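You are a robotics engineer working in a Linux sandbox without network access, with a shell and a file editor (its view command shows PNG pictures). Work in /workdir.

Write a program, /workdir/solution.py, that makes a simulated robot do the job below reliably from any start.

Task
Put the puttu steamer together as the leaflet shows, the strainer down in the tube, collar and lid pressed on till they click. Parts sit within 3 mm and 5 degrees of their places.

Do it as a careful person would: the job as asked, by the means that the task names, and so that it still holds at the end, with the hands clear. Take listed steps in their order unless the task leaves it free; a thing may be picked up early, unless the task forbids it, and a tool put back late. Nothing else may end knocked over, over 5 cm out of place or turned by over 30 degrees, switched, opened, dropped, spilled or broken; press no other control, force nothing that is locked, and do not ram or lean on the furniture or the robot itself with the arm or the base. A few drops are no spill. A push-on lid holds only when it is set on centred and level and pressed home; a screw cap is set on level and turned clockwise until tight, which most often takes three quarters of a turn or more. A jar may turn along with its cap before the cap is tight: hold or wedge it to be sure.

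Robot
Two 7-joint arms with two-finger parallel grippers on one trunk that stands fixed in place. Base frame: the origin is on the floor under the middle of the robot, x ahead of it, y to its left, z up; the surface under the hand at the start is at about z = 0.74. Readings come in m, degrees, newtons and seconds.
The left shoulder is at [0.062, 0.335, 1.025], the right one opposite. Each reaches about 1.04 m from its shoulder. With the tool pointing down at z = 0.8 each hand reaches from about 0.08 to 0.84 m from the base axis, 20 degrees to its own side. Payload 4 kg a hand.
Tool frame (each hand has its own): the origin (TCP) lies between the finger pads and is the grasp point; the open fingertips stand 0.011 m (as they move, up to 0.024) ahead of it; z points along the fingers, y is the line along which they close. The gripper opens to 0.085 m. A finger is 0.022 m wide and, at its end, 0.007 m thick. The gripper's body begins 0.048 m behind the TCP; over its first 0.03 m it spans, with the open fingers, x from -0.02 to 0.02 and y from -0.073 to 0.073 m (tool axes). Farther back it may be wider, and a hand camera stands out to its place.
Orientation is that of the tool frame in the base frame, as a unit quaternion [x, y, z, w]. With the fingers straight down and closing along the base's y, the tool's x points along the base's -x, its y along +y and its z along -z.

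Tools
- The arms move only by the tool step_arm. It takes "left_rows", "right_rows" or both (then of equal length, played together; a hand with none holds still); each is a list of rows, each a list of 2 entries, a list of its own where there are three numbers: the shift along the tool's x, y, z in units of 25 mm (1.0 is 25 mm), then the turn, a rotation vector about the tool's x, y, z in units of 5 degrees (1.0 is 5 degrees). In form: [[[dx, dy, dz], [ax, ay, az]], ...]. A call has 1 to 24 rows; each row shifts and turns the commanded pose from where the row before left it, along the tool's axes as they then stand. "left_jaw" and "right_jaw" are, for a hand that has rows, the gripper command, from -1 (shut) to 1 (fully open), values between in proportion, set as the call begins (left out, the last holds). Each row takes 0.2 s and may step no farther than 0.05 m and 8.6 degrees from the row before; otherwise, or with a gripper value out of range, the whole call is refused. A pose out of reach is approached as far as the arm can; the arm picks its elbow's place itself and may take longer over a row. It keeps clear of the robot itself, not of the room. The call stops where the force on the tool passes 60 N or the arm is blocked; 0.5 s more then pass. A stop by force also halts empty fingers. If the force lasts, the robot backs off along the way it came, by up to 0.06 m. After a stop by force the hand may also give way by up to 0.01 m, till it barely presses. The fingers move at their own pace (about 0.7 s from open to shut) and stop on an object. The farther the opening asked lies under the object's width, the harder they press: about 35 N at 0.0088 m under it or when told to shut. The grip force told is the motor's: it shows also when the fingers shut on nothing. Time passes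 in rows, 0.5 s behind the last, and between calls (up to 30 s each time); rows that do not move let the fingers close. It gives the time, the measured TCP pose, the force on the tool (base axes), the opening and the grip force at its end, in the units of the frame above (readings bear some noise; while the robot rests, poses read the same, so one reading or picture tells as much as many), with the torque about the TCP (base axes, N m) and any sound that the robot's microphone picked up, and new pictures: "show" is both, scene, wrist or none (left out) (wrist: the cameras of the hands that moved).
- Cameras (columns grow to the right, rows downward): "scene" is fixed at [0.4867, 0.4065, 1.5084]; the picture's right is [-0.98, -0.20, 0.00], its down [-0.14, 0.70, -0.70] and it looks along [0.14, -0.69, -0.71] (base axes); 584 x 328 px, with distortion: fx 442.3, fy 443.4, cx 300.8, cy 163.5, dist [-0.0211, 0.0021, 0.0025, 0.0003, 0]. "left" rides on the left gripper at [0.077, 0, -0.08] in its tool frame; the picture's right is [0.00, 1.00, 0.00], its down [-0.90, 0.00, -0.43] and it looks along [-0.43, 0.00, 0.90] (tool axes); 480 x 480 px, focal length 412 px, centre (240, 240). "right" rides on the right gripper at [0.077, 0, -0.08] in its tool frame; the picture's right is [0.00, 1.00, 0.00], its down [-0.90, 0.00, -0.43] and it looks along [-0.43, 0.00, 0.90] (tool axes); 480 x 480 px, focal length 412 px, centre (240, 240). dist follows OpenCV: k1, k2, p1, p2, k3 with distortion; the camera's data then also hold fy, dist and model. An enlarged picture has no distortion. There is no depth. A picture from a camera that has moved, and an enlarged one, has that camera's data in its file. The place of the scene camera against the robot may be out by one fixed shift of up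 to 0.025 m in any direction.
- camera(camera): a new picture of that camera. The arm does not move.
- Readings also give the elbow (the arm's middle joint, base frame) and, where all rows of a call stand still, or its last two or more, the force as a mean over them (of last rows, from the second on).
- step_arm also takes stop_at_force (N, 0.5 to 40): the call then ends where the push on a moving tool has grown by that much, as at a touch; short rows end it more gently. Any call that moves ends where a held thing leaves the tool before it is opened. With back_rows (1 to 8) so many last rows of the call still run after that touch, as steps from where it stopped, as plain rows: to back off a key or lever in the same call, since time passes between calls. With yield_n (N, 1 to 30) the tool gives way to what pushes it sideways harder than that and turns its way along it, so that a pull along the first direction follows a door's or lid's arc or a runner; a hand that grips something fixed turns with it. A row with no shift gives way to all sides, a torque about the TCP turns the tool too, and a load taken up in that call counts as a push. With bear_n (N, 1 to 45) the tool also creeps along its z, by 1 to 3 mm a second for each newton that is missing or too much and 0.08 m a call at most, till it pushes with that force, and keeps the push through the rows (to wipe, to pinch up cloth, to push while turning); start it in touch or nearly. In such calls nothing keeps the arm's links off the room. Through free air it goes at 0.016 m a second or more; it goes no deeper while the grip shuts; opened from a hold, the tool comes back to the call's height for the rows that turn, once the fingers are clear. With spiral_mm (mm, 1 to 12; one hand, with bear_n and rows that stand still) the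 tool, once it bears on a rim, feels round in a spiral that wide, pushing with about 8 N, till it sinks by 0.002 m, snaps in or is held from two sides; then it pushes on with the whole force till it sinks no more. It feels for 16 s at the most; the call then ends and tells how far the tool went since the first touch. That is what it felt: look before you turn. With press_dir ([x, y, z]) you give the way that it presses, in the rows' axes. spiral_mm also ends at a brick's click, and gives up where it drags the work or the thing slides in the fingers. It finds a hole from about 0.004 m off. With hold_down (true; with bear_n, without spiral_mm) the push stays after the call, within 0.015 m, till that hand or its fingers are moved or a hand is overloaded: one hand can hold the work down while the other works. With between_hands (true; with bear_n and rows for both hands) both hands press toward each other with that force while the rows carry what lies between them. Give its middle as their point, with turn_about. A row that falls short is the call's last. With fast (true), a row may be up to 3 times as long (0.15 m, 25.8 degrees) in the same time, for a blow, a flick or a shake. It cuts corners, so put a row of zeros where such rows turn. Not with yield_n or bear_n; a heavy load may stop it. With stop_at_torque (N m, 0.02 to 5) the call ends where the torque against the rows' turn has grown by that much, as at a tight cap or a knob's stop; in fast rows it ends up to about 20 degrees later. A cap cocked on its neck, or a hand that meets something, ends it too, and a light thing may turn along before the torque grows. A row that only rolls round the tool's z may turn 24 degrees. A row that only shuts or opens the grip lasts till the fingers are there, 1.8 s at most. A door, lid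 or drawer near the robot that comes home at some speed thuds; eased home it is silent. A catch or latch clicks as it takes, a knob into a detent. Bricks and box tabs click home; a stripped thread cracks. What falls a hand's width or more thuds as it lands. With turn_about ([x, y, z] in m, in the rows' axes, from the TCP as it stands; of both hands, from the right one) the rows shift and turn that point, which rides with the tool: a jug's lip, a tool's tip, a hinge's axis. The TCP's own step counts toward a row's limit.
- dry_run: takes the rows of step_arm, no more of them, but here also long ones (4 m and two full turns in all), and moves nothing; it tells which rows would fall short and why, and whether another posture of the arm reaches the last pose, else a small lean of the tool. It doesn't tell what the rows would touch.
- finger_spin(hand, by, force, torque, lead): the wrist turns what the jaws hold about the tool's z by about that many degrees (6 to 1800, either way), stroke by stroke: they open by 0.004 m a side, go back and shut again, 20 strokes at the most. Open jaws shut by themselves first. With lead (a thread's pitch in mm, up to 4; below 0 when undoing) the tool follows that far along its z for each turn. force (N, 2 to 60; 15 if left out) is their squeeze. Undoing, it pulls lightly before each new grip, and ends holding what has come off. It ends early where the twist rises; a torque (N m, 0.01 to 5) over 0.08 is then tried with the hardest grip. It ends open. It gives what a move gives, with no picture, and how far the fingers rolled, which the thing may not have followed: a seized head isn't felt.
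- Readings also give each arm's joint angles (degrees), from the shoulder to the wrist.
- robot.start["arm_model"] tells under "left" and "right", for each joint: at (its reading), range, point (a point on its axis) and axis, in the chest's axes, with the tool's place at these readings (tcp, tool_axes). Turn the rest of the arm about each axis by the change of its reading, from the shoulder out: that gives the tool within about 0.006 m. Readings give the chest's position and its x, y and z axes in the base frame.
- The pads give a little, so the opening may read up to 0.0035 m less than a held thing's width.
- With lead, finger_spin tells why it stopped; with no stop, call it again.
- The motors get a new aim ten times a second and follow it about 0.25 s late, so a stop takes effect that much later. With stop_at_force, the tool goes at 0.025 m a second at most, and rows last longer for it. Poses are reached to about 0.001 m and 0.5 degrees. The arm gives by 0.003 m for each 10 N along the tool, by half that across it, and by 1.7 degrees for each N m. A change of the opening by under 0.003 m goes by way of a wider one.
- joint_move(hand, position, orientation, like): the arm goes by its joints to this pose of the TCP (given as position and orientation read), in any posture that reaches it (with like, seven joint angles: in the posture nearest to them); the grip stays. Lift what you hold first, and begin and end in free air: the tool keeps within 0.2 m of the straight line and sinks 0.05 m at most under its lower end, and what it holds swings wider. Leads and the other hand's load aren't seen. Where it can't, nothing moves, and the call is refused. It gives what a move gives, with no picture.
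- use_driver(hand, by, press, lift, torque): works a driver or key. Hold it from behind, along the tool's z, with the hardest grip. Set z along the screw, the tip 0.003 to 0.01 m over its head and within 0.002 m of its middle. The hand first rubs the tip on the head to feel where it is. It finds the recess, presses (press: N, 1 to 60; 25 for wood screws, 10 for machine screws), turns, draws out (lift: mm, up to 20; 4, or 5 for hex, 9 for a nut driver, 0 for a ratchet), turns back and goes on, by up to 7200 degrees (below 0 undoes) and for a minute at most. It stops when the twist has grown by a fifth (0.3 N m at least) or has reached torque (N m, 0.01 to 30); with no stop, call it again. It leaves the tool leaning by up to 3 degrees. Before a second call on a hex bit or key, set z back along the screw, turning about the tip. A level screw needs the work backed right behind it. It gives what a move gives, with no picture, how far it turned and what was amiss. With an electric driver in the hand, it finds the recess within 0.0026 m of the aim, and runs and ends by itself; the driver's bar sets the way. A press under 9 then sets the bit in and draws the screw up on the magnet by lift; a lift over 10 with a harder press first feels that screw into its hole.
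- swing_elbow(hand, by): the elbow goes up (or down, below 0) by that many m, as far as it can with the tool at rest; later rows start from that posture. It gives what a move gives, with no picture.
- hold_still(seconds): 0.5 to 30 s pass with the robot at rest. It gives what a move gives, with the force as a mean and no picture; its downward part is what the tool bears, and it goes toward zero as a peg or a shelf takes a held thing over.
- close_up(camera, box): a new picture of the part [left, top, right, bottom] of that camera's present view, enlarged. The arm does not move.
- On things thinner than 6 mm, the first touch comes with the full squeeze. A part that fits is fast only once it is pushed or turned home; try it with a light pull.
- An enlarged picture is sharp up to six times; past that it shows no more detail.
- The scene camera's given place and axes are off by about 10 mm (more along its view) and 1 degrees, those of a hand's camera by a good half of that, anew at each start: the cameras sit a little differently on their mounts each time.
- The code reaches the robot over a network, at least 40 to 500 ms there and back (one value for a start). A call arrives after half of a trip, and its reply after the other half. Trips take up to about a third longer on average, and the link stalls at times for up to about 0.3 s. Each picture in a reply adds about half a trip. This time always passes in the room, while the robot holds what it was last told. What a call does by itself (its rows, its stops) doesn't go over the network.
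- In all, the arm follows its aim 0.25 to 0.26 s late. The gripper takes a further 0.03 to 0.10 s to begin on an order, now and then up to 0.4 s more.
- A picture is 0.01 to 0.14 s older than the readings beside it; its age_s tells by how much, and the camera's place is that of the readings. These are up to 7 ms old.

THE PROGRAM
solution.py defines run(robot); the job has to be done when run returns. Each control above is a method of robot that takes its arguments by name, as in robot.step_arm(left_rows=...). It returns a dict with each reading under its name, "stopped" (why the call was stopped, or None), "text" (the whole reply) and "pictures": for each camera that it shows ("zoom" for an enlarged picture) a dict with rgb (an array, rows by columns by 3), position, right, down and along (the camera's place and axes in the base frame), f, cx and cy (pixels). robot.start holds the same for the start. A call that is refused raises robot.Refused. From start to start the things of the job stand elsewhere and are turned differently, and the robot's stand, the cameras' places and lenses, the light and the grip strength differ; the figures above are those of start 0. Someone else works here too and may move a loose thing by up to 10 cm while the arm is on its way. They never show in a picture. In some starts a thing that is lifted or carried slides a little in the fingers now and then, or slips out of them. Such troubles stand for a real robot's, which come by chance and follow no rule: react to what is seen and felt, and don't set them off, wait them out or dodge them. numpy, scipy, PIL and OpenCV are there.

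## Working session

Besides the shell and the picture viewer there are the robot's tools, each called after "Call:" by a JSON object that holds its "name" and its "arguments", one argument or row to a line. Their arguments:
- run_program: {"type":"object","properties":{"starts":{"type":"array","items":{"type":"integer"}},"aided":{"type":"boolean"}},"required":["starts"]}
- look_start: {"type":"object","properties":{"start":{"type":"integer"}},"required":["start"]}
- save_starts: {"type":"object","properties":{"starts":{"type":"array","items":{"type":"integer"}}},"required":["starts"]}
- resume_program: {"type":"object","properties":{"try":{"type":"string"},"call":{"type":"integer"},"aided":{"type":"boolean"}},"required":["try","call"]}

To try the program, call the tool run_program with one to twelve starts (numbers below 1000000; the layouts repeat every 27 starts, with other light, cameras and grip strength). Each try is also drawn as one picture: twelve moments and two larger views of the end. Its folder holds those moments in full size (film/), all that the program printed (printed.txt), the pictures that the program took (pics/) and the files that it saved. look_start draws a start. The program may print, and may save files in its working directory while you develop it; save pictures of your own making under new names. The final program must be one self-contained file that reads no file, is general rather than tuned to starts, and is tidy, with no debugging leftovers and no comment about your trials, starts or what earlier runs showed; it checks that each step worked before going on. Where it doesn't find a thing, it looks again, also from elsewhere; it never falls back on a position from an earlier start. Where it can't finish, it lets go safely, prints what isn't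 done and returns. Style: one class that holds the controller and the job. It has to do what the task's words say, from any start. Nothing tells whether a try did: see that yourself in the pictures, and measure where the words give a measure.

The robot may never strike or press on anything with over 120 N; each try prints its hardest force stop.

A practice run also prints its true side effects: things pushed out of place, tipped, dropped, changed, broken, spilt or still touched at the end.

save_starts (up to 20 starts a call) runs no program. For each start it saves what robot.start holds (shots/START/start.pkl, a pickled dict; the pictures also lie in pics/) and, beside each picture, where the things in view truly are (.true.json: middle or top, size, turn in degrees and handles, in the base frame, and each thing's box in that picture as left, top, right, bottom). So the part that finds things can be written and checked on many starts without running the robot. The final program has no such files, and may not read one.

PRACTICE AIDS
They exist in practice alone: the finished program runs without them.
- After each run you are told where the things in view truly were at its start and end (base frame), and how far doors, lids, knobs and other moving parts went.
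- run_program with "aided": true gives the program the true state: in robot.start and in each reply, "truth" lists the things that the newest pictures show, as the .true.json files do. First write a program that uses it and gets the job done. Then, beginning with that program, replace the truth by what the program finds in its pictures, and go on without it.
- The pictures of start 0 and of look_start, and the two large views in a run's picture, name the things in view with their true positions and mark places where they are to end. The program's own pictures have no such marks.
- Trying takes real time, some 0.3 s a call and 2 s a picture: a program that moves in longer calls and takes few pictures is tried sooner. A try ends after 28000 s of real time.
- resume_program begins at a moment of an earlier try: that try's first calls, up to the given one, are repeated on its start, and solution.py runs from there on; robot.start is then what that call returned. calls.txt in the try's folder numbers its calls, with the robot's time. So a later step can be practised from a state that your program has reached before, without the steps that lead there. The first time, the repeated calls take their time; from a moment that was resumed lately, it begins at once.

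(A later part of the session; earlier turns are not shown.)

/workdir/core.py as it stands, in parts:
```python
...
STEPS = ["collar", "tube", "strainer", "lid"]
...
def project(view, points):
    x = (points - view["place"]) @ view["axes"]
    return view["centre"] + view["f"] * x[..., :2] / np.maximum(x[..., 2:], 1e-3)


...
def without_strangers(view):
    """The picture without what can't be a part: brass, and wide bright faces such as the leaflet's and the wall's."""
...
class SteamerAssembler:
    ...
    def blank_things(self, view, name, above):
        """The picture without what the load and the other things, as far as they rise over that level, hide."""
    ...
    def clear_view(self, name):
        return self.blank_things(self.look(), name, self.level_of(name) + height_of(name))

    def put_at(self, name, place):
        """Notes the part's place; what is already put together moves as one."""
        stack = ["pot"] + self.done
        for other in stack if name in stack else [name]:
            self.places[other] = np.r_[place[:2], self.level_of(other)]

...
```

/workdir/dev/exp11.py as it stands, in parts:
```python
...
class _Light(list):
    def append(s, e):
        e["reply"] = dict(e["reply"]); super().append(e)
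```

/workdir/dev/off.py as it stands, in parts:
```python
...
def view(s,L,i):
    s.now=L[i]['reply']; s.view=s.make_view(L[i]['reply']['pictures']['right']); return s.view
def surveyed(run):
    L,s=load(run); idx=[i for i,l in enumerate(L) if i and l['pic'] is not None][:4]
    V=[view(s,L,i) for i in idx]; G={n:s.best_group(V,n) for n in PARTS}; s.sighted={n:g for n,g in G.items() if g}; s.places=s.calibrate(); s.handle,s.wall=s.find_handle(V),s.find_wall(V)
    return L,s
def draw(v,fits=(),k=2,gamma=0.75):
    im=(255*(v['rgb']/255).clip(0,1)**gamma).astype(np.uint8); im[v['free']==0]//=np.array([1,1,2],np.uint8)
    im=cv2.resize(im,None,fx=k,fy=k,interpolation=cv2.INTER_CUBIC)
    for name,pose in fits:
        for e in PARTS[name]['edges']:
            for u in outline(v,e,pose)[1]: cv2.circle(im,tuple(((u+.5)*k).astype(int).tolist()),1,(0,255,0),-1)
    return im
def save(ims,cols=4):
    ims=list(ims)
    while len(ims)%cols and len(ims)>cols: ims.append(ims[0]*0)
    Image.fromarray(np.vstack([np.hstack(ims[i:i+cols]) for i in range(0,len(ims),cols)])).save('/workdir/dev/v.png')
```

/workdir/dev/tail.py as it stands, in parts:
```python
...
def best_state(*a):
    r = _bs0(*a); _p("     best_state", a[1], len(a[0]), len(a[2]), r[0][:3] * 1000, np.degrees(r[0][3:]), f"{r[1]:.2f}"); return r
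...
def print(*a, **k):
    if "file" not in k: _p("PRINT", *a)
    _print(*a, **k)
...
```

Call:
{"name": "run_program", "arguments": {
  "starts": [134,135,136,137,138,139,140,141,142,143],
  "aided": false
}}

```text
start 134: the program ran to its end; ended at 172 s after 78 calls; force stops 0; side effects: none; picture: runs/043_start134/film.png
truly, at the start (base frame, m): round-bellied steamer pot middle [0.617, -0.226, 0.795], turned -94.0 degrees; steamer tube middle [0.61, -0.064, 0.817], turned -79.0 degrees; long-stemmed strainer middle [0.425, -0.06, 0.801], turned 15.0 degrees; red rubber collar middle [0.412, -0.274, 0.752], turned 172.0 degrees; black-knobbed steamer lid middle [0.64, -0.402, 0.759], turned -147.0 degrees; brass ball stem middle [0.574, 0.068, 0.779], turned 90.0 degrees; flat brass ring middle [0.554, 0.158, 0.747], turned -90.0 degrees; tall vase stem middle [0.594, 0.248, 0.785], turned 90.0 degrees; cotton wick middle [0.699, 0.076, 0.761], turned -129.0 degrees
truly, at the end (base frame, m): round-bellied steamer pot middle [0.616, -0.226, 0.795], turned -94.0 degrees; steamer tube middle [0.578, -0.204, 0.922], turned -66.0 degrees; long-stemmed strainer middle [0.578, -0.203, 0.927], turned 28.0 degrees; red rubber collar middle [0.578, -0.204, 0.85], turned -130.0 degrees; black-knobbed steamer lid middle [0.578, -0.204, 1.005], turned -103.0 degrees; pointed brass finial middle [0.529, 0.343, 0.772], turned 90.0 degrees; tall vase stem middle [0.594, 0.248, 0.785], turned 90.0 degrees; brass bell collar middle [0.544, 0.503, 0.75], turned -90.0 degrees; brass lamp foot middle [0.654, 0.373, 0.778], turned 90.0 degrees; flat brass ring middle [0.554, 0.158, 0.747], turned -90.0 degrees; cotton wick middle [0.699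, 0.22, 0.761], turned 90.0 degrees; cotton wick middle [0.699, 0.172, 0.761], turned 137.0 degrees; brass ball stem middle [0.574, 0.068, 0.779], turned 90.0 degrees; cotton wick middle [0.749, 0.22, 0.761], turned -82.0 degrees

start 135: the program ran to its end; ended at 345 s after 163 calls; force stops 0; side effects: none; picture: runs/043_start135/film.png
truly, at the start (base frame, m): round-bellied steamer pot middle [0.662, -0.197, 0.795], turned -96.0 degrees; steamer tube middle [0.701, -0.034, 0.817], turned 52.0 degrees; long-stemmed strainer middle [0.553, -0.022, 0.801], turned 170.0 degrees; red rubber collar middle [0.609, -0.411, 0.752], turned 132.0 degrees; black-knobbed steamer lid middle [0.777, -0.36, 0.759], turned 12.0 degrees; brass ball stem middle [0.624, 0.068, 0.779], turned 90.0 degrees; flat brass ring middle [0.604, 0.158, 0.747], turned -90.0 degrees
truly, at the end (base frame, m): round-bellied steamer pot middle [0.661, -0.196, 0.795], turned -96.0 degrees; steamer tube middle [0.625, -0.173, 0.922], turned 73.0 degrees; long-stemmed strainer middle [0.625, -0.172, 0.927], turned -99.0 degrees; red rubber collar middle [0.624, -0.173, 0.85], turned 180.0 degrees; black-knobbed steamer lid middle [0.625, -0.173, 1.005], turned 78.0 degrees; brass lamp foot middle [0.704, 0.373, 0.778], turned 90.0 degrees; flat brass ring middle [0.604, 0.158, 0.747], turned -90.0 degrees; cotton wick middle [0.749, 0.22, 0.761], turned 90.0 degrees
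the strainer slipped out of the fingers

start 136: the program ran to its end; ended at 508 s after 186 calls; force stops 0; side effects: none; picture: runs/043_start136/film.png
truly, at the start (base frame, m): round-bellied steamer pot middle [0.622, -0.192, 0.795], turned -91.0 degrees; steamer tube middle [0.441, -0.133, 0.817], turned -59.0 degrees; long-stemmed strainer middle [0.551, -0.018, 0.801], turned 158.0 degrees; red rubber collar middle [0.732, -0.413, 0.752], turned -4.0 degrees; black-knobbed steamer lid middle [0.561, -0.349, 0.759], turned 57.0 degrees; brass ball stem middle [0.574, 0.068, 0.779], turned 90.0 degrees; flat brass ring middle [0.554, 0.158, 0.747], turned -90.0 degrees
truly, at the end (base frame, m): round-bellied steamer pot middle [0.621, -0.192, 0.795], turned -91.0 degrees; steamer tube middle [0.582, -0.173, 0.922], turned -39.0 degrees; long-stemmed strainer middle [0.582, -0.172, 0.927], turned 173.0 degrees; red rubber collar middle [0.582, -0.173, 0.85], turned 21.0 degrees; black-knobbed steamer lid middle [0.582, -0.173, 1.005], turned 75.0 degrees; tall vase stem middle [0.594, 0.248, 0.785], turned 90.0 degrees; brass lamp foot middle [0.654, 0.373, 0.778], turned 90.0 degrees; flat brass ring middle [0.554, 0.158, 0.747], turned -90.0 degrees; cotton wick middle [0.699, 0.22, 0.761], turned 90.0 degrees; cotton wick middle [0.699, 0.172, 0.761], turned 137.0 degrees; brass ball stem middle [0.574, 0.068, 0.779], turned 90.0 degrees; cotton wick middle [0.749, 0.22, 0.761], turned -82.0 degrees
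the collar slipped out of the fingers
the tube slipped out of the fingers
the tube slipped out of the fingers

start 137: the program ran to its end; ended at 274 s after 127 calls; force stops 0; side effects: none; picture: runs/043_start137/film.png
truly, at the start (base frame, m): round-bellied steamer pot middle [0.635, -0.259, 0.795], turned -89.0 degrees; steamer tube middle [0.623, -0.058, 0.817], turned 82.0 degrees; long-stemmed strainer middle [0.528, -0.081, 0.801], turned 125.0 degrees; red rubber collar middle [0.484, -0.434, 0.752], turned -57.0 degrees; black-knobbed steamer lid middle [0.704, -0.414, 0.759], turned 37.0 degrees; brass ball stem middle [0.624, 0.018, 0.779], turned 90.0 degrees; flat brass ring middle [0.604, 0.108, 0.747], turned -90.0 degrees; tall vase stem middle [0.644, 0.198, 0.785], turned 90.0 degrees; cotton wick middle [0.749, 0.026, 0.761], turned -129.0 degrees; cotton wick middle [0.749, 0.074, 0.761], turned -176.0 degrees; cotton wick middle [0.749, 0.122, 0.761], turned 137.0 degrees; cotton wick middle [0.799, 0.026, 0.761], turned 59.0 degrees; cotton wick middle [0.749, 0.17, 0.761], turned 90.0 degrees; steel wick tray middle [0.774, 0.098, 0.744], turned -90.0 degrees; cotton wick middle [0.799, 0.074, 0.761], turned 12.0 degrees; cotton wick middle [0.799, 0.122, 0.761], turned -35.0 degrees
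truly, at the end (base frame, m): round-bellied steamer pot middle [0.633, -0.259, 0.795], turned -91.0 degrees; steamer tube middle [0.594, -0.239, 0.922], turned 89.0 degrees; long-stemmed strainer middle [0.594, -0.239, 0.927], turned 135.0 degrees; red rubber collar middle [0.594, -0.239, 0.85], turned -6.0 degrees; black-knobbed steamer lid middle [0.594, -0.239, 1.005], turned 48.0 degrees; tall vase stem middle [0.644, 0.198, 0.785], turned 90.0 degrees; brass lamp foot middle [0.704, 0.323, 0.778], turned 90.0 degrees; flat brass ring middle [0.604, 0.108, 0.747], turned -90.0 degrees
the tube slipped out of the fingers

start 138: the program ran to its end; ended at 195 s after 89 calls; force stops 0; side effects: none; picture: runs/043_start138/film.png
truly, at the start (base frame, m): round-bellied steamer pot middle [0.683, -0.287, 0.795], turned -87.0 degrees; steamer tube middle [0.763, -0.127, 0.817], turned -113.0 degrees; long-stemmed strainer middle [0.5, -0.179, 0.801], turned 60.0 degrees; red rubber collar middle [0.458, -0.392, 0.752], turned -7.0 degrees; black-knobbed steamer lid middle [0.612, -0.443, 0.759], turned 174.0 degrees; flat brass ring middle [0.604, 0.058, 0.747], turned -90.0 degrees; brass ball stem middle [0.624, -0.032, 0.779], turned 90.0 degrees; tall vase stem middle [0.644, 0.148, 0.785], turned 90.0 degrees; pointed brass finial middle [0.579, 0.243, 0.772], turned 90.0 degrees
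truly, at the end (base frame, m): round-bellied steamer pot middle [0.683, -0.287, 0.795], turned -87.0 degrees; steamer tube middle [0.642, -0.27, 0.922], turned -107.0 degrees; long-stemmed strainer middle [0.643, -0.271, 0.927], turned 67.0 degrees; red rubber collar middle [0.643, -0.27, 0.85], turned -1.0 degrees; black-knobbed steamer lid middle [0.642, -0.27, 1.005], turned 180.0 degrees; pointed brass finial middle [0.579, 0.243, 0.772], turned 90.0 degrees; brass lamp foot middle [0.704, 0.273, 0.778], turned 90.0 degrees; tall vase stem middle [0.644, 0.148, 0.785], turned 90.0 degrees

start 139: the program ran to its end; ended at 301 s after 122 calls; force stops 0; side effects: none; picture: runs/043_start139/film.png
truly, at the start (base frame, m): round-bellied steamer pot middle [0.681, -0.191, 0.795], turned -94.0 degrees; steamer tube middle [0.758, -0.038, 0.817], turned -3.0 degrees; long-stemmed strainer middle [0.671, -0.02, 0.801], turned -148.0 degrees; red rubber collar middle [0.477, -0.289, 0.752], turned 53.0 degrees; black-knobbed steamer lid middle [0.723, -0.37, 0.759], turned -15.0 degrees; brass ball stem middle [0.674, 0.068, 0.779], turned 90.0 degrees; flat brass ring middle [0.654, 0.158, 0.747], turned -90.0 degrees
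truly, at the end (base frame, m): round-bellied steamer pot middle [0.681, -0.191, 0.795], turned -94.0 degrees; steamer tube middle [0.643, -0.168, 0.922], turned -4.0 degrees; long-stemmed strainer middle [0.643, -0.168, 0.927], turned -132.0 degrees; red rubber collar middle [0.643, -0.169, 0.85], turned 70.0 degrees; black-knobbed steamer lid middle [0.643, -0.168, 1.005], turned 5.0 degrees; pointed brass finial middle [0.629, 0.343, 0.772], turned 90.0 degrees; tall vase stem middle [0.694, 0.248, 0.785], turned 90.0 degrees; brass bell collar middle [0.644, 0.503, 0.75], turned -90.0 degrees; brass lamp foot middle [0.754, 0.373, 0.778], turned 90.0 degrees; flat brass ring middle [0.654, 0.158, 0.747], turned -90.0 degrees
the tube slipped out of the fingers

start 140: the program ran to its end; ended at 225 s after 93 calls; force stops 0; side effects: none; picture: runs/043_start140/film.png
truly, at the start (base frame, m): round-bellied steamer pot middle [0.639, -0.168, 0.795], turned -92.0 degrees; steamer tube middle [0.748, -0.022, 0.817], turned 179.0 degrees; long-stemmed strainer middle [0.421, -0.067, 0.801], turned 99.0 degrees; red rubber collar middle [0.395, -0.331, 0.752], turned 29.0 degrees; black-knobbed steamer lid middle [0.661, -0.374, 0.759], turned 160.0 degrees; brass ball stem middle [0.574, 0.068, 0.779], turned 90.0 degrees; flat brass ring middle [0.554, 0.158, 0.747], turned -90.0 degrees; tall vase stem middle [0.594, 0.248, 0.785], turned 90.0 degrees; cotton wick middle [0.699, 0.076, 0.761], turned -129.0 degrees; cotton wick middle [0.699, 0.124, 0.761], turned -176.0 degrees
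truly, at the end (base frame, m): round-bellied steamer pot middle [0.639, -0.168, 0.795], turned -92.0 degrees; steamer tube middle [0.6, -0.147, 0.922], turned -177.0 degrees; long-stemmed strainer middle [0.601, -0.148, 0.927], turned 117.0 degrees; red rubber collar middle [0.6, -0.148, 0.85], turned 140.0 degrees; black-knobbed steamer lid middle [0.6, -0.147, 1.005], turned 178.0 degrees; pointed brass finial middle [0.529, 0.343, 0.772], turned 90.0 degrees; tall vase stem middle [0.594, 0.248, 0.785], turned 90.0 degrees; brass lamp foot middle [0.654, 0.373, 0.778], turned 90.0 degrees; flat brass ring middle [0.554, 0.158, 0.747], turned -90.0 degrees; cotton wick middle [0.699, 0.22, 0.761], turned 90.0 degrees; cotton wick middle [0.699, 0.172, 0.761], turned 137.0 degrees; brass ball stem middle [0.574, 0.068, 0.779], turned 90.0 degrees; cotton wick middle [0.749, 0.22, 0.761], turned -82.0 degrees

start 141: the program ran to its end; ended at 208 s after 96 calls; force stops 0; side effects: none; picture: runs/043_start141/film.png
truly, at the start (base frame, m): round-bellied steamer pot middle [0.635, -0.254, 0.795], turned -90.0 degrees; steamer tube middle [0.407, -0.35, 0.817], turned -149.0 degrees; long-stemmed strainer middle [0.711, -0.114, 0.801], turned -164.0 degrees; red rubber collar middle [0.533, -0.443, 0.752], turned 135.0 degrees; black-knobbed steamer lid middle [0.688, -0.44, 0.759], turned 132.0 degrees; brass ball stem middle [0.574, 0.018, 0.779], turned 90.0 degrees; flat brass ring middle [0.554, 0.108, 0.747], turned -90.0 degrees; tall vase stem middle [0.594, 0.198, 0.785], turned 90.0 degrees; cotton wick middle [0.699, 0.026, 0.761], turned -129.0 degrees; cotton wick middle [0.699, 0.074, 0.761], turned -176.0 degrees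; cotton wick middle [0.699, 0.122, 0.761], turned 137.0 degrees; steel wick tray middle [0.724, 0.098, 0.744], turned -90.0 degrees; cotton wick middle [0.699, 0.17, 0.761], turned 90.0 degrees
truly, at the end (base frame, m): round-bellied steamer pot middle [0.634, -0.254, 0.795], turned -90.0 degrees; steamer tube middle [0.595, -0.235, 0.922], turned -137.0 degrees; long-stemmed strainer middle [0.595, -0.234, 0.927], turned -159.0 degrees; red rubber collar middle [0.595, -0.235, 0.85], turned -175.0 degrees; black-knobbed steamer lid middle [0.595, -0.235, 1.005], turned 172.0 degrees; pointed brass finial middle [0.529, 0.293, 0.772], turned 90.0 degrees; tall vase stem middle [0.594, 0.198, 0.785], turned 90.0 degrees; brass lamp foot middle [0.654, 0.323, 0.778], turned 90.0 degrees; flat brass ring middle [0.554, 0.108, 0.747], turned -90.0 degrees; cotton wick middle [0.699, 0.17, 0.761], turned 90.0 degrees

start 142: the program ran to its end; ended at 224 s after 104 calls; force stops 0; side effects: none; picture: runs/043_start142/film.png
truly, at the start (base frame, m): round-bellied steamer pot middle [0.68, -0.244, 0.795], turned -100.0 degrees; steamer tube middle [0.717, -0.072, 0.817], turned 164.0 degrees; long-stemmed strainer middle [0.474, -0.123, 0.801], turned -18.0 degrees; red rubber collar middle [0.444, -0.319, 0.752], turned -170.0 degrees; black-knobbed steamer lid middle [0.663, -0.461, 0.759], turned 18.0 degrees; brass ball stem middle [0.624, 0.018, 0.779], turned 90.0 degrees; flat brass ring middle [0.604, 0.108, 0.747], turned -90.0 degrees; tall vase stem middle [0.644, 0.198, 0.785], turned 90.0 degrees; cotton wick middle [0.749, 0.026, 0.761], turned -129.0 degrees; cotton wick middle [0.749, 0.074, 0.761], turned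 -176.0 degrees; cotton wick middle [0.749, 0.122, 0.761], turned 137.0 degrees; cotton wick middle [0.749, 0.17, 0.761], turned 90.0 degrees; pointed brass finial middle [0.579, 0.293, 0.772], turned 90.0 degrees; steel wick tray middle [0.774, 0.098, 0.744], turned -90.0 degrees; cotton wick middle [0.799, 0.026, 0.761], turned 59.0 degrees; cotton wick middle [0.799, 0.074, 0.761], turned 12.0 degrees
truly, at the end (base frame, m): round-bellied steamer pot middle [0.68, -0.244, 0.795], turned -100.0 degrees; steamer tube middle [0.644, -0.219, 0.922], turned 176.0 degrees; long-stemmed strainer middle [0.645, -0.219, 0.927], turned -7.0 degrees; red rubber collar middle [0.644, -0.219, 0.85], turned -158.0 degrees; black-knobbed steamer lid middle [0.644, -0.219, 1.005], turned 59.0 degrees; pointed brass finial middle [0.579, 0.293, 0.772], turned 90.0 degrees; tall vase stem middle [0.644, 0.198, 0.785], turned 90.0 degrees; brass lamp foot middle [0.704, 0.323, 0.778], turned 90.0 degrees; flat brass ring middle [0.604, 0.108, 0.747], turned -90.0 degrees

start 143: the program ran to its end; ended at 278 s after 126 calls; force stops 0; side effects: none; picture: runs/043_start143/film.png
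truly, at the start (base frame, m): round-bellied steamer pot middle [0.656, -0.316, 0.795], turned -88.0 degrees; steamer tube middle [0.681, -0.135, 0.817], turned -143.0 degrees; long-stemmed strainer middle [0.588, -0.118, 0.801], turned 76.0 degrees; red rubber collar middle [0.491, -0.11, 0.752], turned 76.0 degrees; black-knobbed steamer lid middle [0.806, -0.479, 0.759], turned -74.0 degrees; flat brass ring middle [0.604, 0.058, 0.747], turned -90.0 degrees; brass ball stem middle [0.624, -0.032, 0.779], turned 90.0 degrees; tall vase stem middle [0.644, 0.148, 0.785], turned 90.0 degrees; pointed brass finial middle [0.579, 0.243, 0.772], turned 90.0 degrees
truly, at the end (base frame, m): round-bellied steamer pot middle [0.655, -0.316, 0.795], turned -88.0 degrees; steamer tube middle [0.615, -0.297, 0.922], turned -139.0 degrees; long-stemmed strainer middle [0.616, -0.298, 0.927], turned 79.0 degrees; red rubber collar middle [0.615, -0.298, 0.85], turned 50.0 degrees; black-knobbed steamer lid middle [0.615, -0.297, 1.005], turned -61.0 degrees; pointed brass finial middle [0.579, 0.243, 0.772], turned 90.0 degrees; brass lamp foot middle [0.704, 0.273, 0.778], turned 90.0 degrees; tall vase stem middle [0.644, 0.148, 0.785], turned 90.0 degrees
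the lid slipped out of the fingers
```

```bash
cd /workdir && ls runs/043_start136 runs/043_start136/* | head -60; head -30 runs/043_start136/calls.txt | cut -c1-260; cat dev/sum.py
```

```text
runs/043_start136/calls.txt
runs/043_start136/film.png
runs/043_start136/printed.txt
runs/043_start136/solution.py

runs/043_start136:
calls.txt
film
film.png
pics
printed.txt
solution.py

runs/043_start136/film:
00_0s.png
01_28s.png
02_50s.png
03_90s.png
04_115s.png
05_147s.png
06_176s.png
07_224s.png
08_277s.png
09_349s.png
10_417s.png
11_508s.png

runs/043_start136/pics:
000_left.json
000_left.png
000_right.json
000_right.png
000_scene.json
000_scene.png
010_right.json
010_right.png
012_right.json
012_right.png
015_right.json
015_right.png
018_right.json
018_right.png
021_right.json
021_right.png
023_right.json
023_right.png
026_right.json
026_right.png
027_right.json
027_right.png
030_right.json
030_right.png
031_right.json
031_right.png
034_right.json
034_right.png
038_right.json
038_right.png
039_right.json
039_right.png
1 3.2 s step_arm
2 5.8 s step_arm
3 8.5 s step_arm
4 11.1 s step_arm
5 12.7 s step_arm
6 21.7 s joint_move
7 23.3 s step_arm
8 26.3 s step_arm
9 27.6 s step_arm
10 30.5 s step_arm
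11 32.7 s step_arm
12 35.6 s step_arm
13 36.9 s step_arm
14 43.7 s step_arm
15 45.1 s step_arm
16 48.2 s step_arm
17 49.6 s step_arm
18 52.5 s step_arm
19 53.8 s step_arm
20 56.7 s step_arm
21 59.6 s step_arm
22 61.0 s step_arm
23 63.9 s step_arm
24 67.0 s step_arm
25 68.5 s step_arm
26 83.8 s step_arm
27 86.5 s step_arm
28 87.8 s step_arm
29 90.0 s step_arm
30 93.0 s step_arm
import sys,glob,re,ast,numpy as np
# one line per run: outcome from truth + notable events
for d in sorted(glob.glob(f'/workdir/runs/{sys.argv[1]}_start*'),key=lambda x:int(x.split('start')[1])):
    try: T=open(d+'/dev.txt').read().split('\n')
    except FileNotFoundError: continue
    ev=[]; n=0
    for l in T:
        m=re.match(r'\[(\d+)\]',l)
        if m: n=m.group(1)
        if 'heard:' in l: ev.append(f"{n}:{l.split('heard: ')[1]}")
        if l.startswith('PRINT'): ev.append(f"{n}:!{l[6:60]}")
        if 'Error' in l: ev.append(l[:60])
        w=l.split()
        if w[:1]==['plan']: ev.append('|'+w[1][:3].upper()+f"{w[3]}/{w[5]}")
        if w[:1]==['locate'] and (w[2]=='None' or float(w[3])>3): ev.append(f"{n}:loc-{w[1][:3]}-{w[2] if w[2]=='None' else w[3]}")
        if w[:1]==['lower_in']: ev.append(f"in{w[3]}")
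        if w[:1]==['press_on']: ev.append(f"press{w[3]}")
        if w[:1]==['holds_fast']: ev.append(f"pull{w[2]}")
        if w[:1]==['inspect'] and w[2]=='None': ev.append(f"{n}:unseen")
        if w[:1]==['search_steamer']: ev.append(f"{n}:search")
        if w[:1]==['DROP']: ev.append(f"{n}:DROP")
        if w[:1]==['search_counter']: ev.append(f"{n}:comb(t{w[w.index('tilt')+1]})")
        if w[:1]==['plan_lift']: ev.append(f"lift{w[w.index('heading')+1]}/{w[w.index('lean')+1]}")
        if w[:1]==['plan_landing']: ev.append("landNone" if w[1]=='None' else f"land{w[w.index('heading')+1]}/{w[w.index('lean')+1]}t{w[w.index('tilt')+1]}")
        if 'saf=9' in l: ev.append('push')
        if w[:1]==['is_home'] and w[2]=='False': ev.append(f"{n}:nothome(c{w[4]})")
    e=[l for l in T if l.startswith('END')]; ok='?'
    if e:
        E=ast.literal_eval(e[0][4:]); Z=dict(collar=.850,tube=.922,strainer=.927,lid=1.005)
        ok='OK ' if all(k in E and abs(E[k][0][2]-z)<.0021 and E[k][1]<3 and np.hypot(*np.subtract(E[k][0][:2],E['collar'][0][:2]))<.0031 for k,z in Z.items()) else 'BAD'
    print(d.split('start')[1],ok,' '.join(ev))
```

View /workdir/runs/043_start136/film.png

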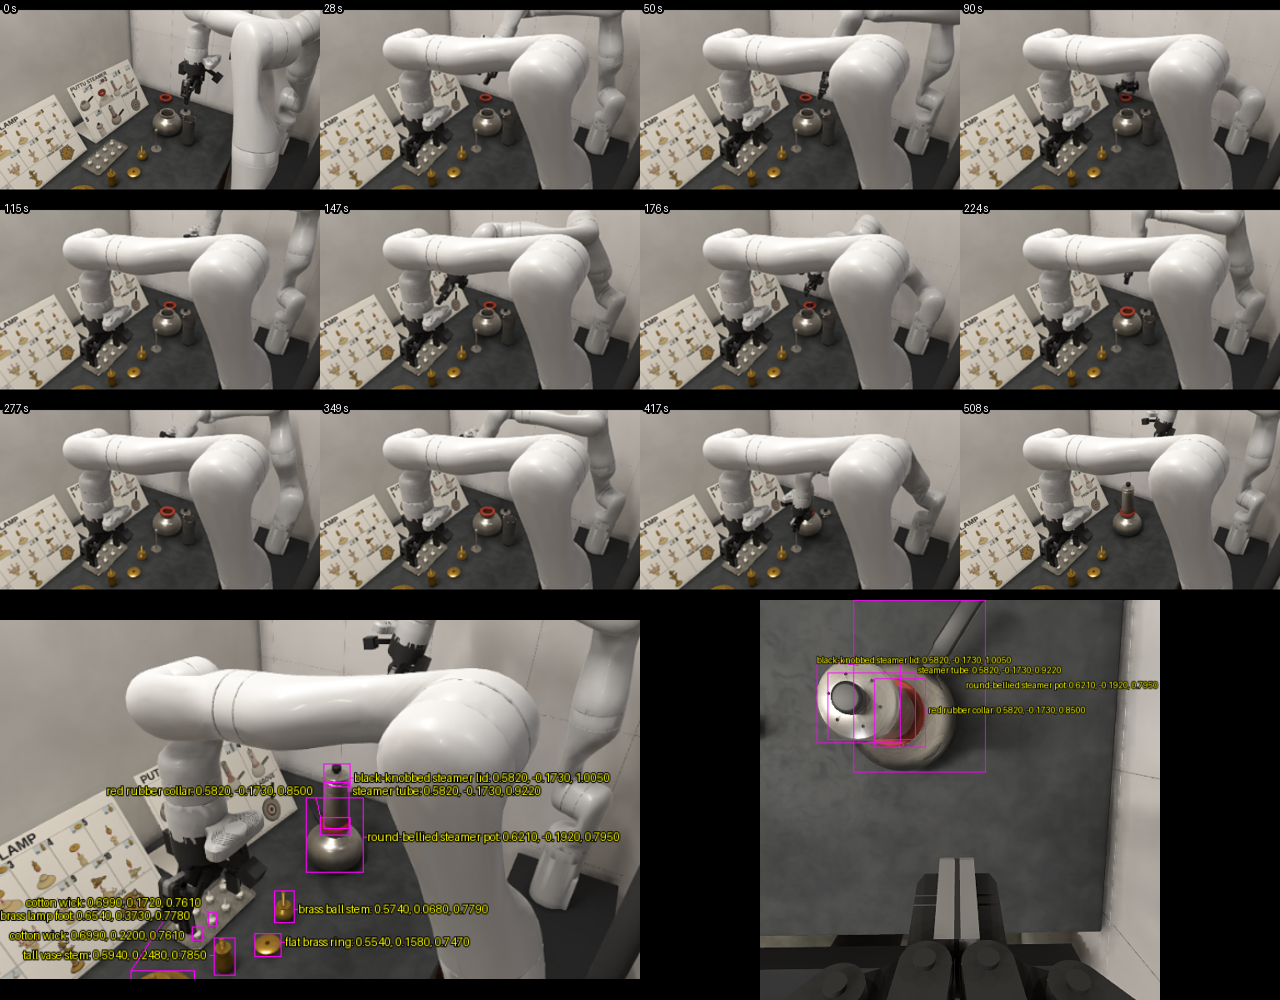

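```bash
cd /workdir && cat dev/t51.py && cat dev/t52.py && cat dev/off.py && cat dev/tail.py && cat dev/exp11.py
```

```text
from off import *
import time
L,s=load('041_start5')
for i in (185,186,187): print(L[i]['reply']['right_joint angles'],L[i]['reply']['right_elbow'])
L,s=surveyed('041_start22')
s.done=STEPS[:3]; s.put_at('pot',np.array([.695,-.205,.74])); s.places.pop('lid')
k=[i for i,l in enumerate(L) if l['pic'] is not None][-9:]
V=[]
for i in k: view(s,L,i); V.append(s.blank_things(s.clear_view('lid'),'lid',s.counter))
t0=time.time()
try: st=s.state_on_counter(V,'lid'); print(st[:3]*1000,np.degrees(st[3:]),time.time()-t0)
except Setback as e: print(e)
W=[without_strangers(v) for v in V]
for yaw in range(0,360,30):
    st,m=best_state(W,'lid',np.array([[.896,-.054,.76,np.radians(yaw),np.radians(133)]])); print(yaw,st[:3]*1000,np.degrees(st[3:]),round(m,2))
save([draw(v,k=1)[::2,::2] for v in W],5)
from mc import *
def fake(s,pos,h,l):
    A=hand_axes(h,l); C=A@CAMERA_AXES
    s.now['right_width']=.085
    return s.make_view(dict(rgb=np.full((480,480,3),80),right=C[:,0],down=C[:,1],along=C[:,2],position=np.array(pos)+A@CAMERA_PLACE,f=412,cx=240,cy=240))
def cover(s,looks):
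    xs,ys=np.arange(.96,.24,-.04),np.arange(.2,s.wall,-.03); P=np.dstack([*np.meshgrid(xs,ys,indexing='ij'),np.full((len(xs),len(ys)),.76)]); c=0
    for (x,y,z),h,l in looks:
        v=s.blank_things(fake(s,(x,y,max(z,1.06)),h,l),'lid',.74); v['free']=cv2.erode(v['free'],np.ones((31,31)))
        c=c+(sample(v['free'],project(v,P))>0)
    return [f'{x:.2f} '+''.join(str(min(k,9)) if k else '.' for k in r) for x,r in zip(xs,c)]
NEW=[((0.70,-0.04,1.06),-30,42),((0.72,-0.34,1.06),15,38)]
cols=[]
for i in (22,2,5):
    s=layout(i); s.done=STEPS[:3]; s.put_at('pot',s.places['pot']); s.places.pop('lid')
    print(i,s.places['pot'],s.wall,[round(s.ease([(np.array(p),hand_axes(h,l))])) for p,h,l in LOOKOUTS+MORE_LOOKOUTS+NEW])
    cols+=[cover(s,LOOKOUTS+MORE_LOOKOUTS),cover(s,LOOKOUTS+MORE_LOOKOUTS+NEW)]
for r in zip(*cols): print(r[0],*[x[5:] for x in r[1:]],sep=' | ')
import sys,pickle,importlib.util,numpy as np,cv2
from PIL import Image
sys.path.insert(0,'/workdir')
import os
if os.environ.get('CORE'): sys.modules['core']=__import__(os.environ['CORE'])
import core
from core import *
np.set_printoptions(precision=2,suppress=True,linewidth=170)
class Rb: pass
def load(run):
    L=pickle.load(open(f'/workdir/runs/{run}/log.pkl','rb')); r=Rb(); r.start=L[0]['reply']; s=SteamerAssembler(r)
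    return L,s
def view(s,L,i):
    s.now=L[i]['reply']; s.view=s.make_view(L[i]['reply']['pictures']['right']); return s.view
def surveyed(run):
    L,s=load(run); idx=[i for i,l in enumerate(L) if i and l['pic'] is not None][:4]
    V=[view(s,L,i) for i in idx]; G={n:s.best_group(V,n) for n in PARTS}; s.sighted={n:g for n,g in G.items() if g}; s.places=s.calibrate(); s.handle,s.wall=s.find_handle(V),s.find_wall(V)
    return L,s
def draw(v,fits=(),k=2,gamma=0.75):
    im=(255*(v['rgb']/255).clip(0,1)**gamma).astype(np.uint8); im[v['free']==0]//=np.array([1,1,2],np.uint8)
    im=cv2.resize(im,None,fx=k,fy=k,interpolation=cv2.INTER_CUBIC)
    for name,pose in fits:
        for e in PARTS[name]['edges']:
            for u in outline(v,e,pose)[1]: cv2.circle(im,tuple(((u+.5)*k).astype(int).tolist()),1,(0,255,0),-1)
    return im
def save(ims,cols=4):
    ims=list(ims)
    while len(ims)%cols and len(ims)>cols: ims.append(ims[0]*0)
    Image.fromarray(np.vstack([np.hstack(ims[i:i+cols]) for i in range(0,len(ims),cols)])).save('/workdir/dev/v.png')


# ======== development logging (not part of the final program) ========
import pickle as _pickle, time as _time, traceback as _tb, functools as _ft
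_LOG, _TRUE, _OUT = [], {}, open("dev.txt", "w")
_KEYS = {"steamer pot": "pot", "steamer tube": "tube", "strainer": "strainer", "rubber collar": "collar", "steamer lid": "lid"}
np.set_printoptions(precision=1, suppress=True, linewidth=200)
def _p(*a):
    print(*a, file=_OUT, flush=True)
def _truth(r):
    for t in r.get("truth") or []:
        for k, n in _KEYS.items():
            if t["name"].endswith(k): _TRUE[n] = dict(t, t=r.get("t"))
def _cmp(name, pose):
    t = _TRUE.get(name)
    s = f"foot {pose[0] * 1000} tilt {tilt_of(pose[1]):.1f}"
    if not t: return s
    c = np.array(t["centre"], float)
    if name == "pot": c -= Rotation.from_euler("z", t["yaw"], degrees=True).apply([0.018, 0.0385, 0])
    return s + f" | err {(pose[0] + pose[1][:, 2] * height_of(name) / 2 - c) * 1000} tt {t['tilt']}"
_STD = ("t", "stopped", "text", "pictures", "truth", "chest position", "chest axes", "right joints allow a turn about the tool's z of", "left joints allow a turn about the tool's z of")
class _Spy:
    def __init__(s, robot): s._r = robot; s.start = robot.start; s.Refused = robot.Refused; s.n = 0; _truth(robot.start); _LOG.append(dict(tag="start", reply=dict(robot.start), truth=dict(_TRUE), pic=robot.start["pictures"].get("right")))
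    def __getattr__(s, name):
        def f(**k):
            r = getattr(s._r, name)(**k); s.n += 1; _truth(r)
            _LOG.append(dict(tag=f"{name[:4]}", args=k, reply=dict(r), truth=dict(_TRUE), pic=next(iter(r["pictures"].values()), None)))
            kk = " ".join(f"{a.replace('right_', '').replace('stop_at_force', 'saf')}={len(b) if a.endswith('rows') else np.round(b, 2).tolist() if isinstance(b, (list, float)) else b}" for a, b in k.items() if a not in ("hand", "show", "like", "orientation"))
            extra = [l[:150] for l in r["text"].split("\n") if l and not l.startswith(("left_", "right_", "t:", "chest", "truth", "right joints allow", "left joints allow", "stops so far", "stopped"))]
            if "right_position" in r:
                st = r["stopped"] or ""
                st = "touch" + st[14:17] if "changed by as much" in st else st[:170]
                _p(f"[{s.n}] t={r['t']} {name.replace('step_arm', '')} {kk} p={np.array(r['right_position']) * 1000} F={np.array(r['right_force'])} w={r['right_width'] * 1000:.1f}", "STOP " + st if st else "", *extra)
            return r
        return f
def _wrap(name, after):
    if not hasattr(SteamerAssembler, name): return
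    g = getattr(SteamerAssembler, name)
    def h(self, *a, **k):
        t0 = _time.process_time(); r = g(self, *a, **k)
        _p("    ", name, after(self, r, *a), f"({_time.process_time() - t0:.1f}s)" if _time.process_time() - t0 > 1 else ""); return r
    setattr(SteamerAssembler, name, h)
_last = {}
_fit0 = fit
def fit(*a, **k):
    r = _fit0(*a, **k); _last[r["name"]] = r; return r
_wrap("survey", lambda s, r: f"mount {s.mount_error[:3] * 1000} {np.degrees(s.mount_error[3:]).round(2).tolist()} counter {s.counter:.4f} wall {s.wall:.3f} handle {np.degrees(np.arctan2(s.handle[1], s.handle[0])):.0f}\n" + "\n".join(f"        {n} " + _cmp(n, (p, LEVEL)) for n, p in s.places.items()))
_wrap("plan", lambda s, r, n, *a: f"{n} heading NONE lean NONE" if r is None else f"{n} heading {heading_of(r[0]):.0f} lean {180 - tilt_of(r[0]):.0f} slant {np.degrees(np.arccos(r[1][2])):.0f} set {r[2]:.0f}")
_wrap("locate", lambda s, r, n, *a: f"{n} None" if r == np.inf else f"{n} off {r * 1000:.1f} " + _cmp(n, (s.places[n], LEVEL)))
_m = lambda n: f" m {(_last[n]['merits'] * 100).astype(int)} sh {(_last[n]['shown'] * 100).astype(int)}"
_wrap("check_hold", lambda s, r, *a: f"{s.in_hand[0] * 1000} " + _cmp(s.held, s.held_pose()) + _m(s.held))
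_wrap("travel", lambda s, r, *a: f"q={np.round(s.now['right_joint angles'])} elbow y {s.now['right_elbow'][1]}")
_wrap("inspect", lambda s, r, n: f"{n} " + ("None" if r is None else f"d={r[0] * 1000} tilt {r[1]:.1f} " + _cmp(n, (s.places[n], LEVEL))) + f" clicks {s.clicks}" + _m(n))
_wrap("lower_in", lambda s, r, n: f"{n} short {r * 1000:.1f}")
_wrap("press_on", lambda s, r, n, *f: f"{n} force {max(f)}")
_wrap("holds_fast", lambda s, r, n: f"{n} {r}")
_wrap("upward_force", lambda s, r: f"{r}")
_wrap("route", lambda s, r, *a: "None" if r is None else " ".join(str(np.round(w[0] * 1000).astype(int)) for w in r))
_wrap("search_steamer", lambda s, r, n: f"{n} " + _cmp(n, (s.places[n], LEVEL)))
_wrap("search_counter", lambda s, r, n: f"{n} yaw {np.degrees(r[3]):.0f} clutter {len(s.clutter)} " + _cmp(n, pose_of(n, r)))
_hl = lambda a: f"heading {heading_of(a):.0f} lean {np.degrees(np.arctan2(a[2, 0], -a[2, 2])):.0f}"
_wrap("plan_lift", lambda s, r, n, *a: "None" if r is None else f"{n} {r[0][0] * 1000} {_hl(r[0][1])} back {r[1]}")
_wrap("plan_drag", lambda s, r, n, *a: "None" if r is None else f"{n} tip {(r[0][0] + r[0][1][:, 2] * 0.024) * 1000} {_hl(r[0][1])} pull {r[1]}")
_wrap("plan_landing", lambda s, r, *a: "None" if r is None else f"{r[0] * 1000} {_hl(r[1])} tilt {tilt_of(r[1] @ s.in_hand[1]):.0f}")
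_bs0 = best_state
def best_state(*a):
    r = _bs0(*a); _p("     best_state", a[1], len(a[0]), len(a[2]), r[0][:3] * 1000, np.degrees(r[0][3:]), f"{r[1]:.2f}"); return r
_print = print
def print(*a, **k):
    if "file" not in k: _p("PRINT", *a)
    _print(*a, **k)
_self = []
_wrap("get_ready", lambda s, r: _self.append(s))
#EXTRA#
_run0 = run
def run(robot):
    try:
        _run0(_Spy(robot))
    except Exception:
        _p(_tb.format_exc()); _print(_tb.format_exc()[-60:])

    finally:
        _p("END", {n: (t["centre"], t["tilt"]) for n, t in _TRUE.items()})
        _pickle.dump(_LOG, open("log.pkl", "wb"))
_rng = np.random.default_rng()
_left = dict(collar=int(_rng.random() < 0.5), tube=int(_rng.random() < 0.3), strainer=1, lid=3)
_st = dict(on=False, budget=0)
ATTEMPTS = 12
_call0, _take0, _lower0 = SteamerAssembler.call, SteamerAssembler.take, SteamerAssembler.lower_in
def _take(s, name):
    _st["on"] = False
    r = _take0(s, name)
    _st.update(on=_left[name] > 0, budget=int(_rng.integers(1, 28)))
    return r
def _lower(s, name):
    if _st["on"]:
        _st["budget"] = 1
    return _lower0(s, name)
def _call(s, control, **k):
    if _st["on"] and s.held and control == "step_arm":
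        rows = k["right_rows"]
        if len(rows) < _st["budget"]:
            _st["budget"] -= len(rows)
        else:
            _st["on"] = False; _left[s.held] -= 1
            _call0(s, control, **dict(k, right_rows=rows[:_st["budget"]], show="none"))
            _p("DROP", s.held, s.held_pose()[0] * 1000, "pot", s.places["pot"] * 1000)
            _call0(s, control, right_rows=[STILL] * 2, right_jaw=jaw_for(s.grip_width + 0.014))
            _call0(s, control, right_rows=[STILL] * 3, right_jaw=-1)
            return _call0(s, control, **dict(k, right_rows=rows[_st["budget"]:] or [STILL]))
    return _call0(s, control, **k)
SteamerAssembler.call, SteamerAssembler.take, SteamerAssembler.lower_in = _call, _take, _lower
_seen = []
def print(*a, **k):
    if "file" in k: return _print(*a, **k)
    _p("PRINT", *a); t = str(a[0])
    if "slipped" not in t:
        _print(t[:110]); _seen.append(t)
        if _seen.count(t) > 1: raise SystemError("stuck")
class _Light(list):
    def append(s, e):
        e["reply"] = dict(e["reply"]); super().append(e)
```

```bash
cd /workdir && ls runs/042_start12 && grep -n -E "DROP|PRINT|search_counter|END|state_on" runs/042_start12/dev.txt | cut -c1-250 | head -40; for d in runs/043_start*; do echo $d $(grep -c swing_elbow $d/calls.txt) $(grep -c joint_move $d/calls.txt) $(grep -c hold_still $d/calls.txt); done
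```

```text
calls.txt
dev.txt
film
film.png
log.pkl
pics
printed.txt
solution.py
121:DROP strainer [ 583.2 -183.9 1012.6] pot [ 583.1 -184.6  739.2]
124:PRINT the strainer slipped out of the fingers
148:DROP lid [ 465.2 -162.  1058.3] pot [ 583.1 -184.2  739.2]
151:PRINT the lid slipped out of the fingers
214:     search_counter lid yaw 0 clutter 961 foot [ 446.9 -137.4  778.1] tilt 180.0 | err [ 0.9 -0.4 -0.4] tt 180 (7.8s)
304:     search_counter lid yaw 196 clutter 963 foot [460.6   7.3 772.4] tilt 133.0 | err [ 1.9  0.3 -0.9] tt 132 (7.7s)
356:DROP lid [ 525.2 -201.6 1057.5] pot [ 583.1 -184.2  739.2]
359:PRINT the lid slipped out of the fingers
422:PRINT the lid was not found
486:PRINT the lid was not found
494:    state = self.search_counter(name)
498:  File "solution.py", line 995, in search_counter
499:    state = self.state_on_counter(views, name)
500:  File "solution.py", line 966, in state_on_counter
524:END {'pot': ([0.623, -0.2, 0.795], 0), 'tube': ([0.582, -0.184, 0.922], 0), 'strainer': ([0.582, -0.184, 0.927], 0), 'collar': ([0.582, -0.184, 0.85], 0), 'lid': ([0.321, -0.463, 0.76], 132)}
runs/043_start134 0 1 0
runs/043_start135 0 3 0
runs/043_start136 0 4 0
runs/043_start137 0 2 0
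runs/043_start138 0 1 0
runs/043_start139 0 2 0
runs/043_start140 0 1 0
runs/043_start141 0 1 0
runs/043_start142 0 1 0
runs/043_start143 1 2 0
```

```bash
cd /workdir/dev && cat > t53.py <<'EOF'
from off import *
L,s=surveyed('042_start12')
s.done=STEPS[:3]; s.put_at('pot',np.array([.583,-.184,.74])); s.places.pop('lid')
print(s.wall)
k=[i for i,l in enumerate(L) if l['pic'] is not None]
print(k[-30:])
k=k[-13:-2]
V=[]
for i in k: view(s,L,i); V.append(s.blank_things(s.clear_view('lid'),'lid',s.counter))
W=[without_strangers(v) for v in V]
for v in V: print(project(v,np.array([[.321,-.463,.76]])))
for yaw in range(0,360,30):
    st,m=best_state(W,'lid',np.array([[.321,-.463,.76,np.radians(yaw),np.radians(133)]])); print(yaw,st[:3]*1000,np.degrees(st[3:]),round(m,2))
save([draw(v,k=1) [::3,::3].repeat(2,0).repeat(2,1) for v in W],4)
EOF
OMP_NUM_THREADS=1 timeout 300 python3 t53.py
```

```text
-0.4880000000000001
[160, 167, 168, 169, 170, 172, 178, 181, 183, 185, 187, 189, 191, 193, 195, 197, 199, 201, 203, 206, 208, 210, 212, 214, 216, 218, 220, 222, 224, 226]
[[858.09 492.79]]
[[386.47 444.82]]
[[390.34 366.44]]
[[294.18 714.75]]
[[564.49 391.49]]
[[ 460.67 -222.52]]
[[377.47 213.7 ]]
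[[541.57 429.3 ]]
[[ 640.06 1088.62]]
[[557.13 671.65]]
[[420.62 401.7 ]]
0 [ 340.3 -473.   760. ] [-23.22 133.  ] 0.11
30 [ 324.1 -460.5  760. ] [ 49.61 133.  ] 0.05
60 [ 334.1 -461.1  760. ] [ 77.33 133.  ] 0.07
90 [ 336.  -453.6  760. ] [ 92.29 133.  ] 0.09
120 [ 328.5 -461.7  760. ] [143.22 133.  ] 0.18
150 [ 323.5 -460.5  760. ] [161.31 133.  ] 0.18
180 [ 323.5 -461.1  760. ] [161.95 133.  ] 0.19
210 [ 330.4 -472.4  760. ] [206.99 133.  ] 0.17
240 [ 330.4 -473.6  760. ] [239.28 133.  ] 0.14
270 [ 336.6 -474.3  760. ] [293.22 133.  ] 0.17
300 [ 336.6 -474.3  760. ] [293.14 133.  ] 0.17
330 [ 339.1 -473.6  760. ] [306.78 133.  ] 0.17
```

View /workdir/dev/v.png

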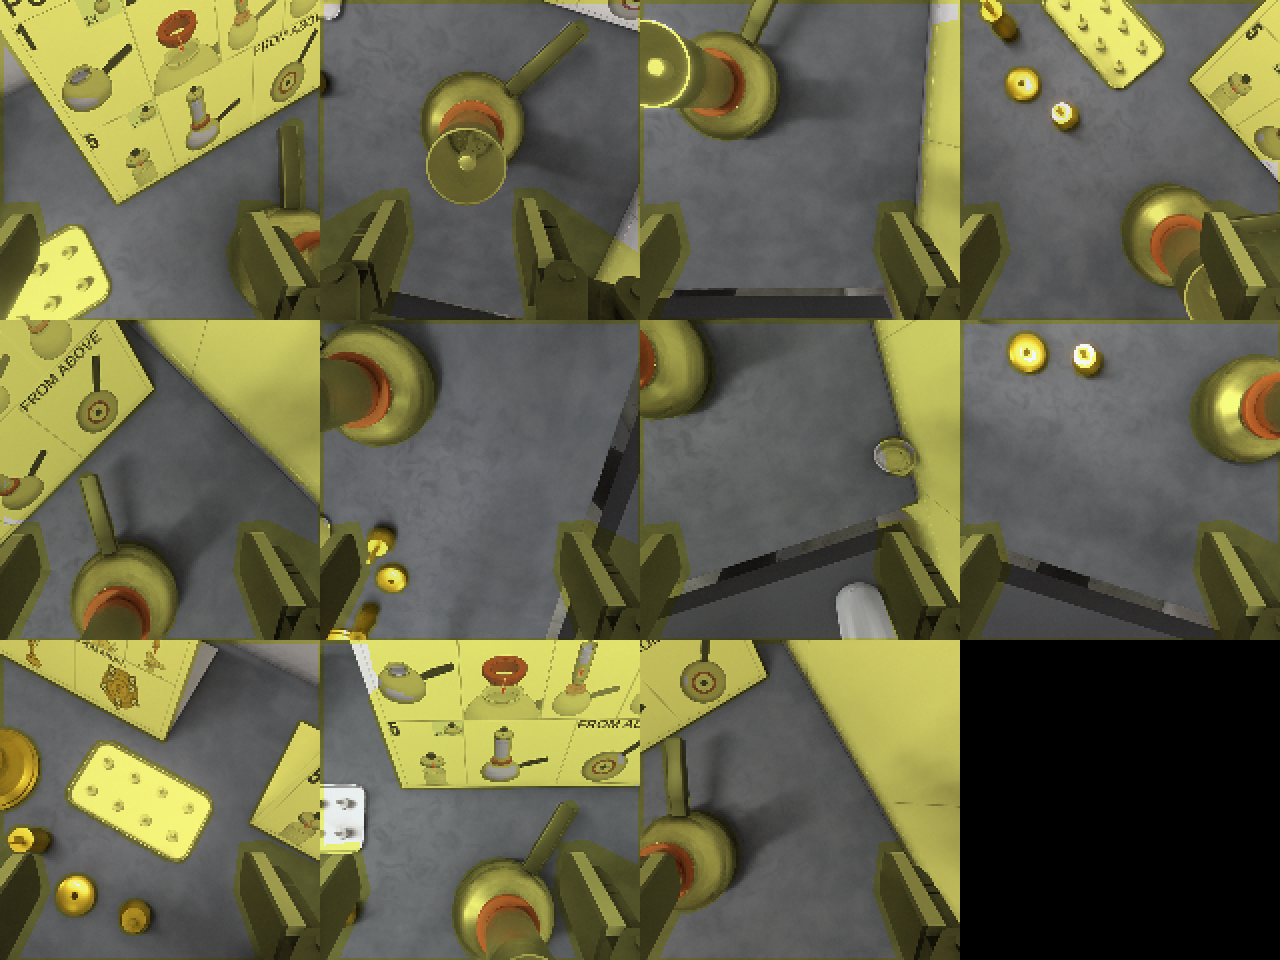

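```bash
cd /workdir/dev && cat > t54.py <<'EOF'
from off import *
L,s=surveyed('042_start12')
s.done=STEPS[:3]; s.put_at('pot',np.array([.583,-.184,.74])); s.places.pop('lid')
k=[i for i,l in enumerate(L) if l['pic'] is not None][-13:-2]
V=[]
for i in k: view(s,L,i); V.append(s.blank_things(s.clear_view('lid'),'lid',s.counter))
def no_wall(v,wall):
    v=dict(v)
    u,w=np.meshgrid(np.arange(480),np.arange(480))
    rays=np.dstack([(u-v['centre'][0])/v['f'],(w-v['centre'][1])/v['f'],np.ones_like(u)])@v['axes'].T
    y=v['place'][1]+rays[...,1]*(0.74-v['place'][2])/np.minimum(rays[...,2],-1e-3)
    v['free']=v['free']*(y>wall).astype(np.uint8)
    return v
ims=[]
for tag,W in (('old',[without_strangers(v) for v in V]),('geo',[without_strangers(no_wall(v,s.wall-.012)) for v in V]),('none',V)):
    r=[best_state(W,'lid',np.array([[.321,-.463,.76,np.radians(yaw),np.radians(133)]])) for yaw in range(0,360,30)]
    st,m=max(r,key=lambda x:x[1]); print(tag,st[:3]*1000,np.degrees(st[3:]),round(m,2))
    ims.append(draw(W[6],k=3)[3*140:3*290,3*300:3*450])
save(ims,3)
EOF
OMP_NUM_THREADS=1 timeout 300 python3 t54.py
```

```text
old [ 323.5 -461.1  760. ] [161.95 133.  ] 0.19
geo [ 324.1 -463.   760. ] [167.13 133.  ] 0.31
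none [ 339.7 -474.3  760. ] [308.94 133.  ] 0.34
```

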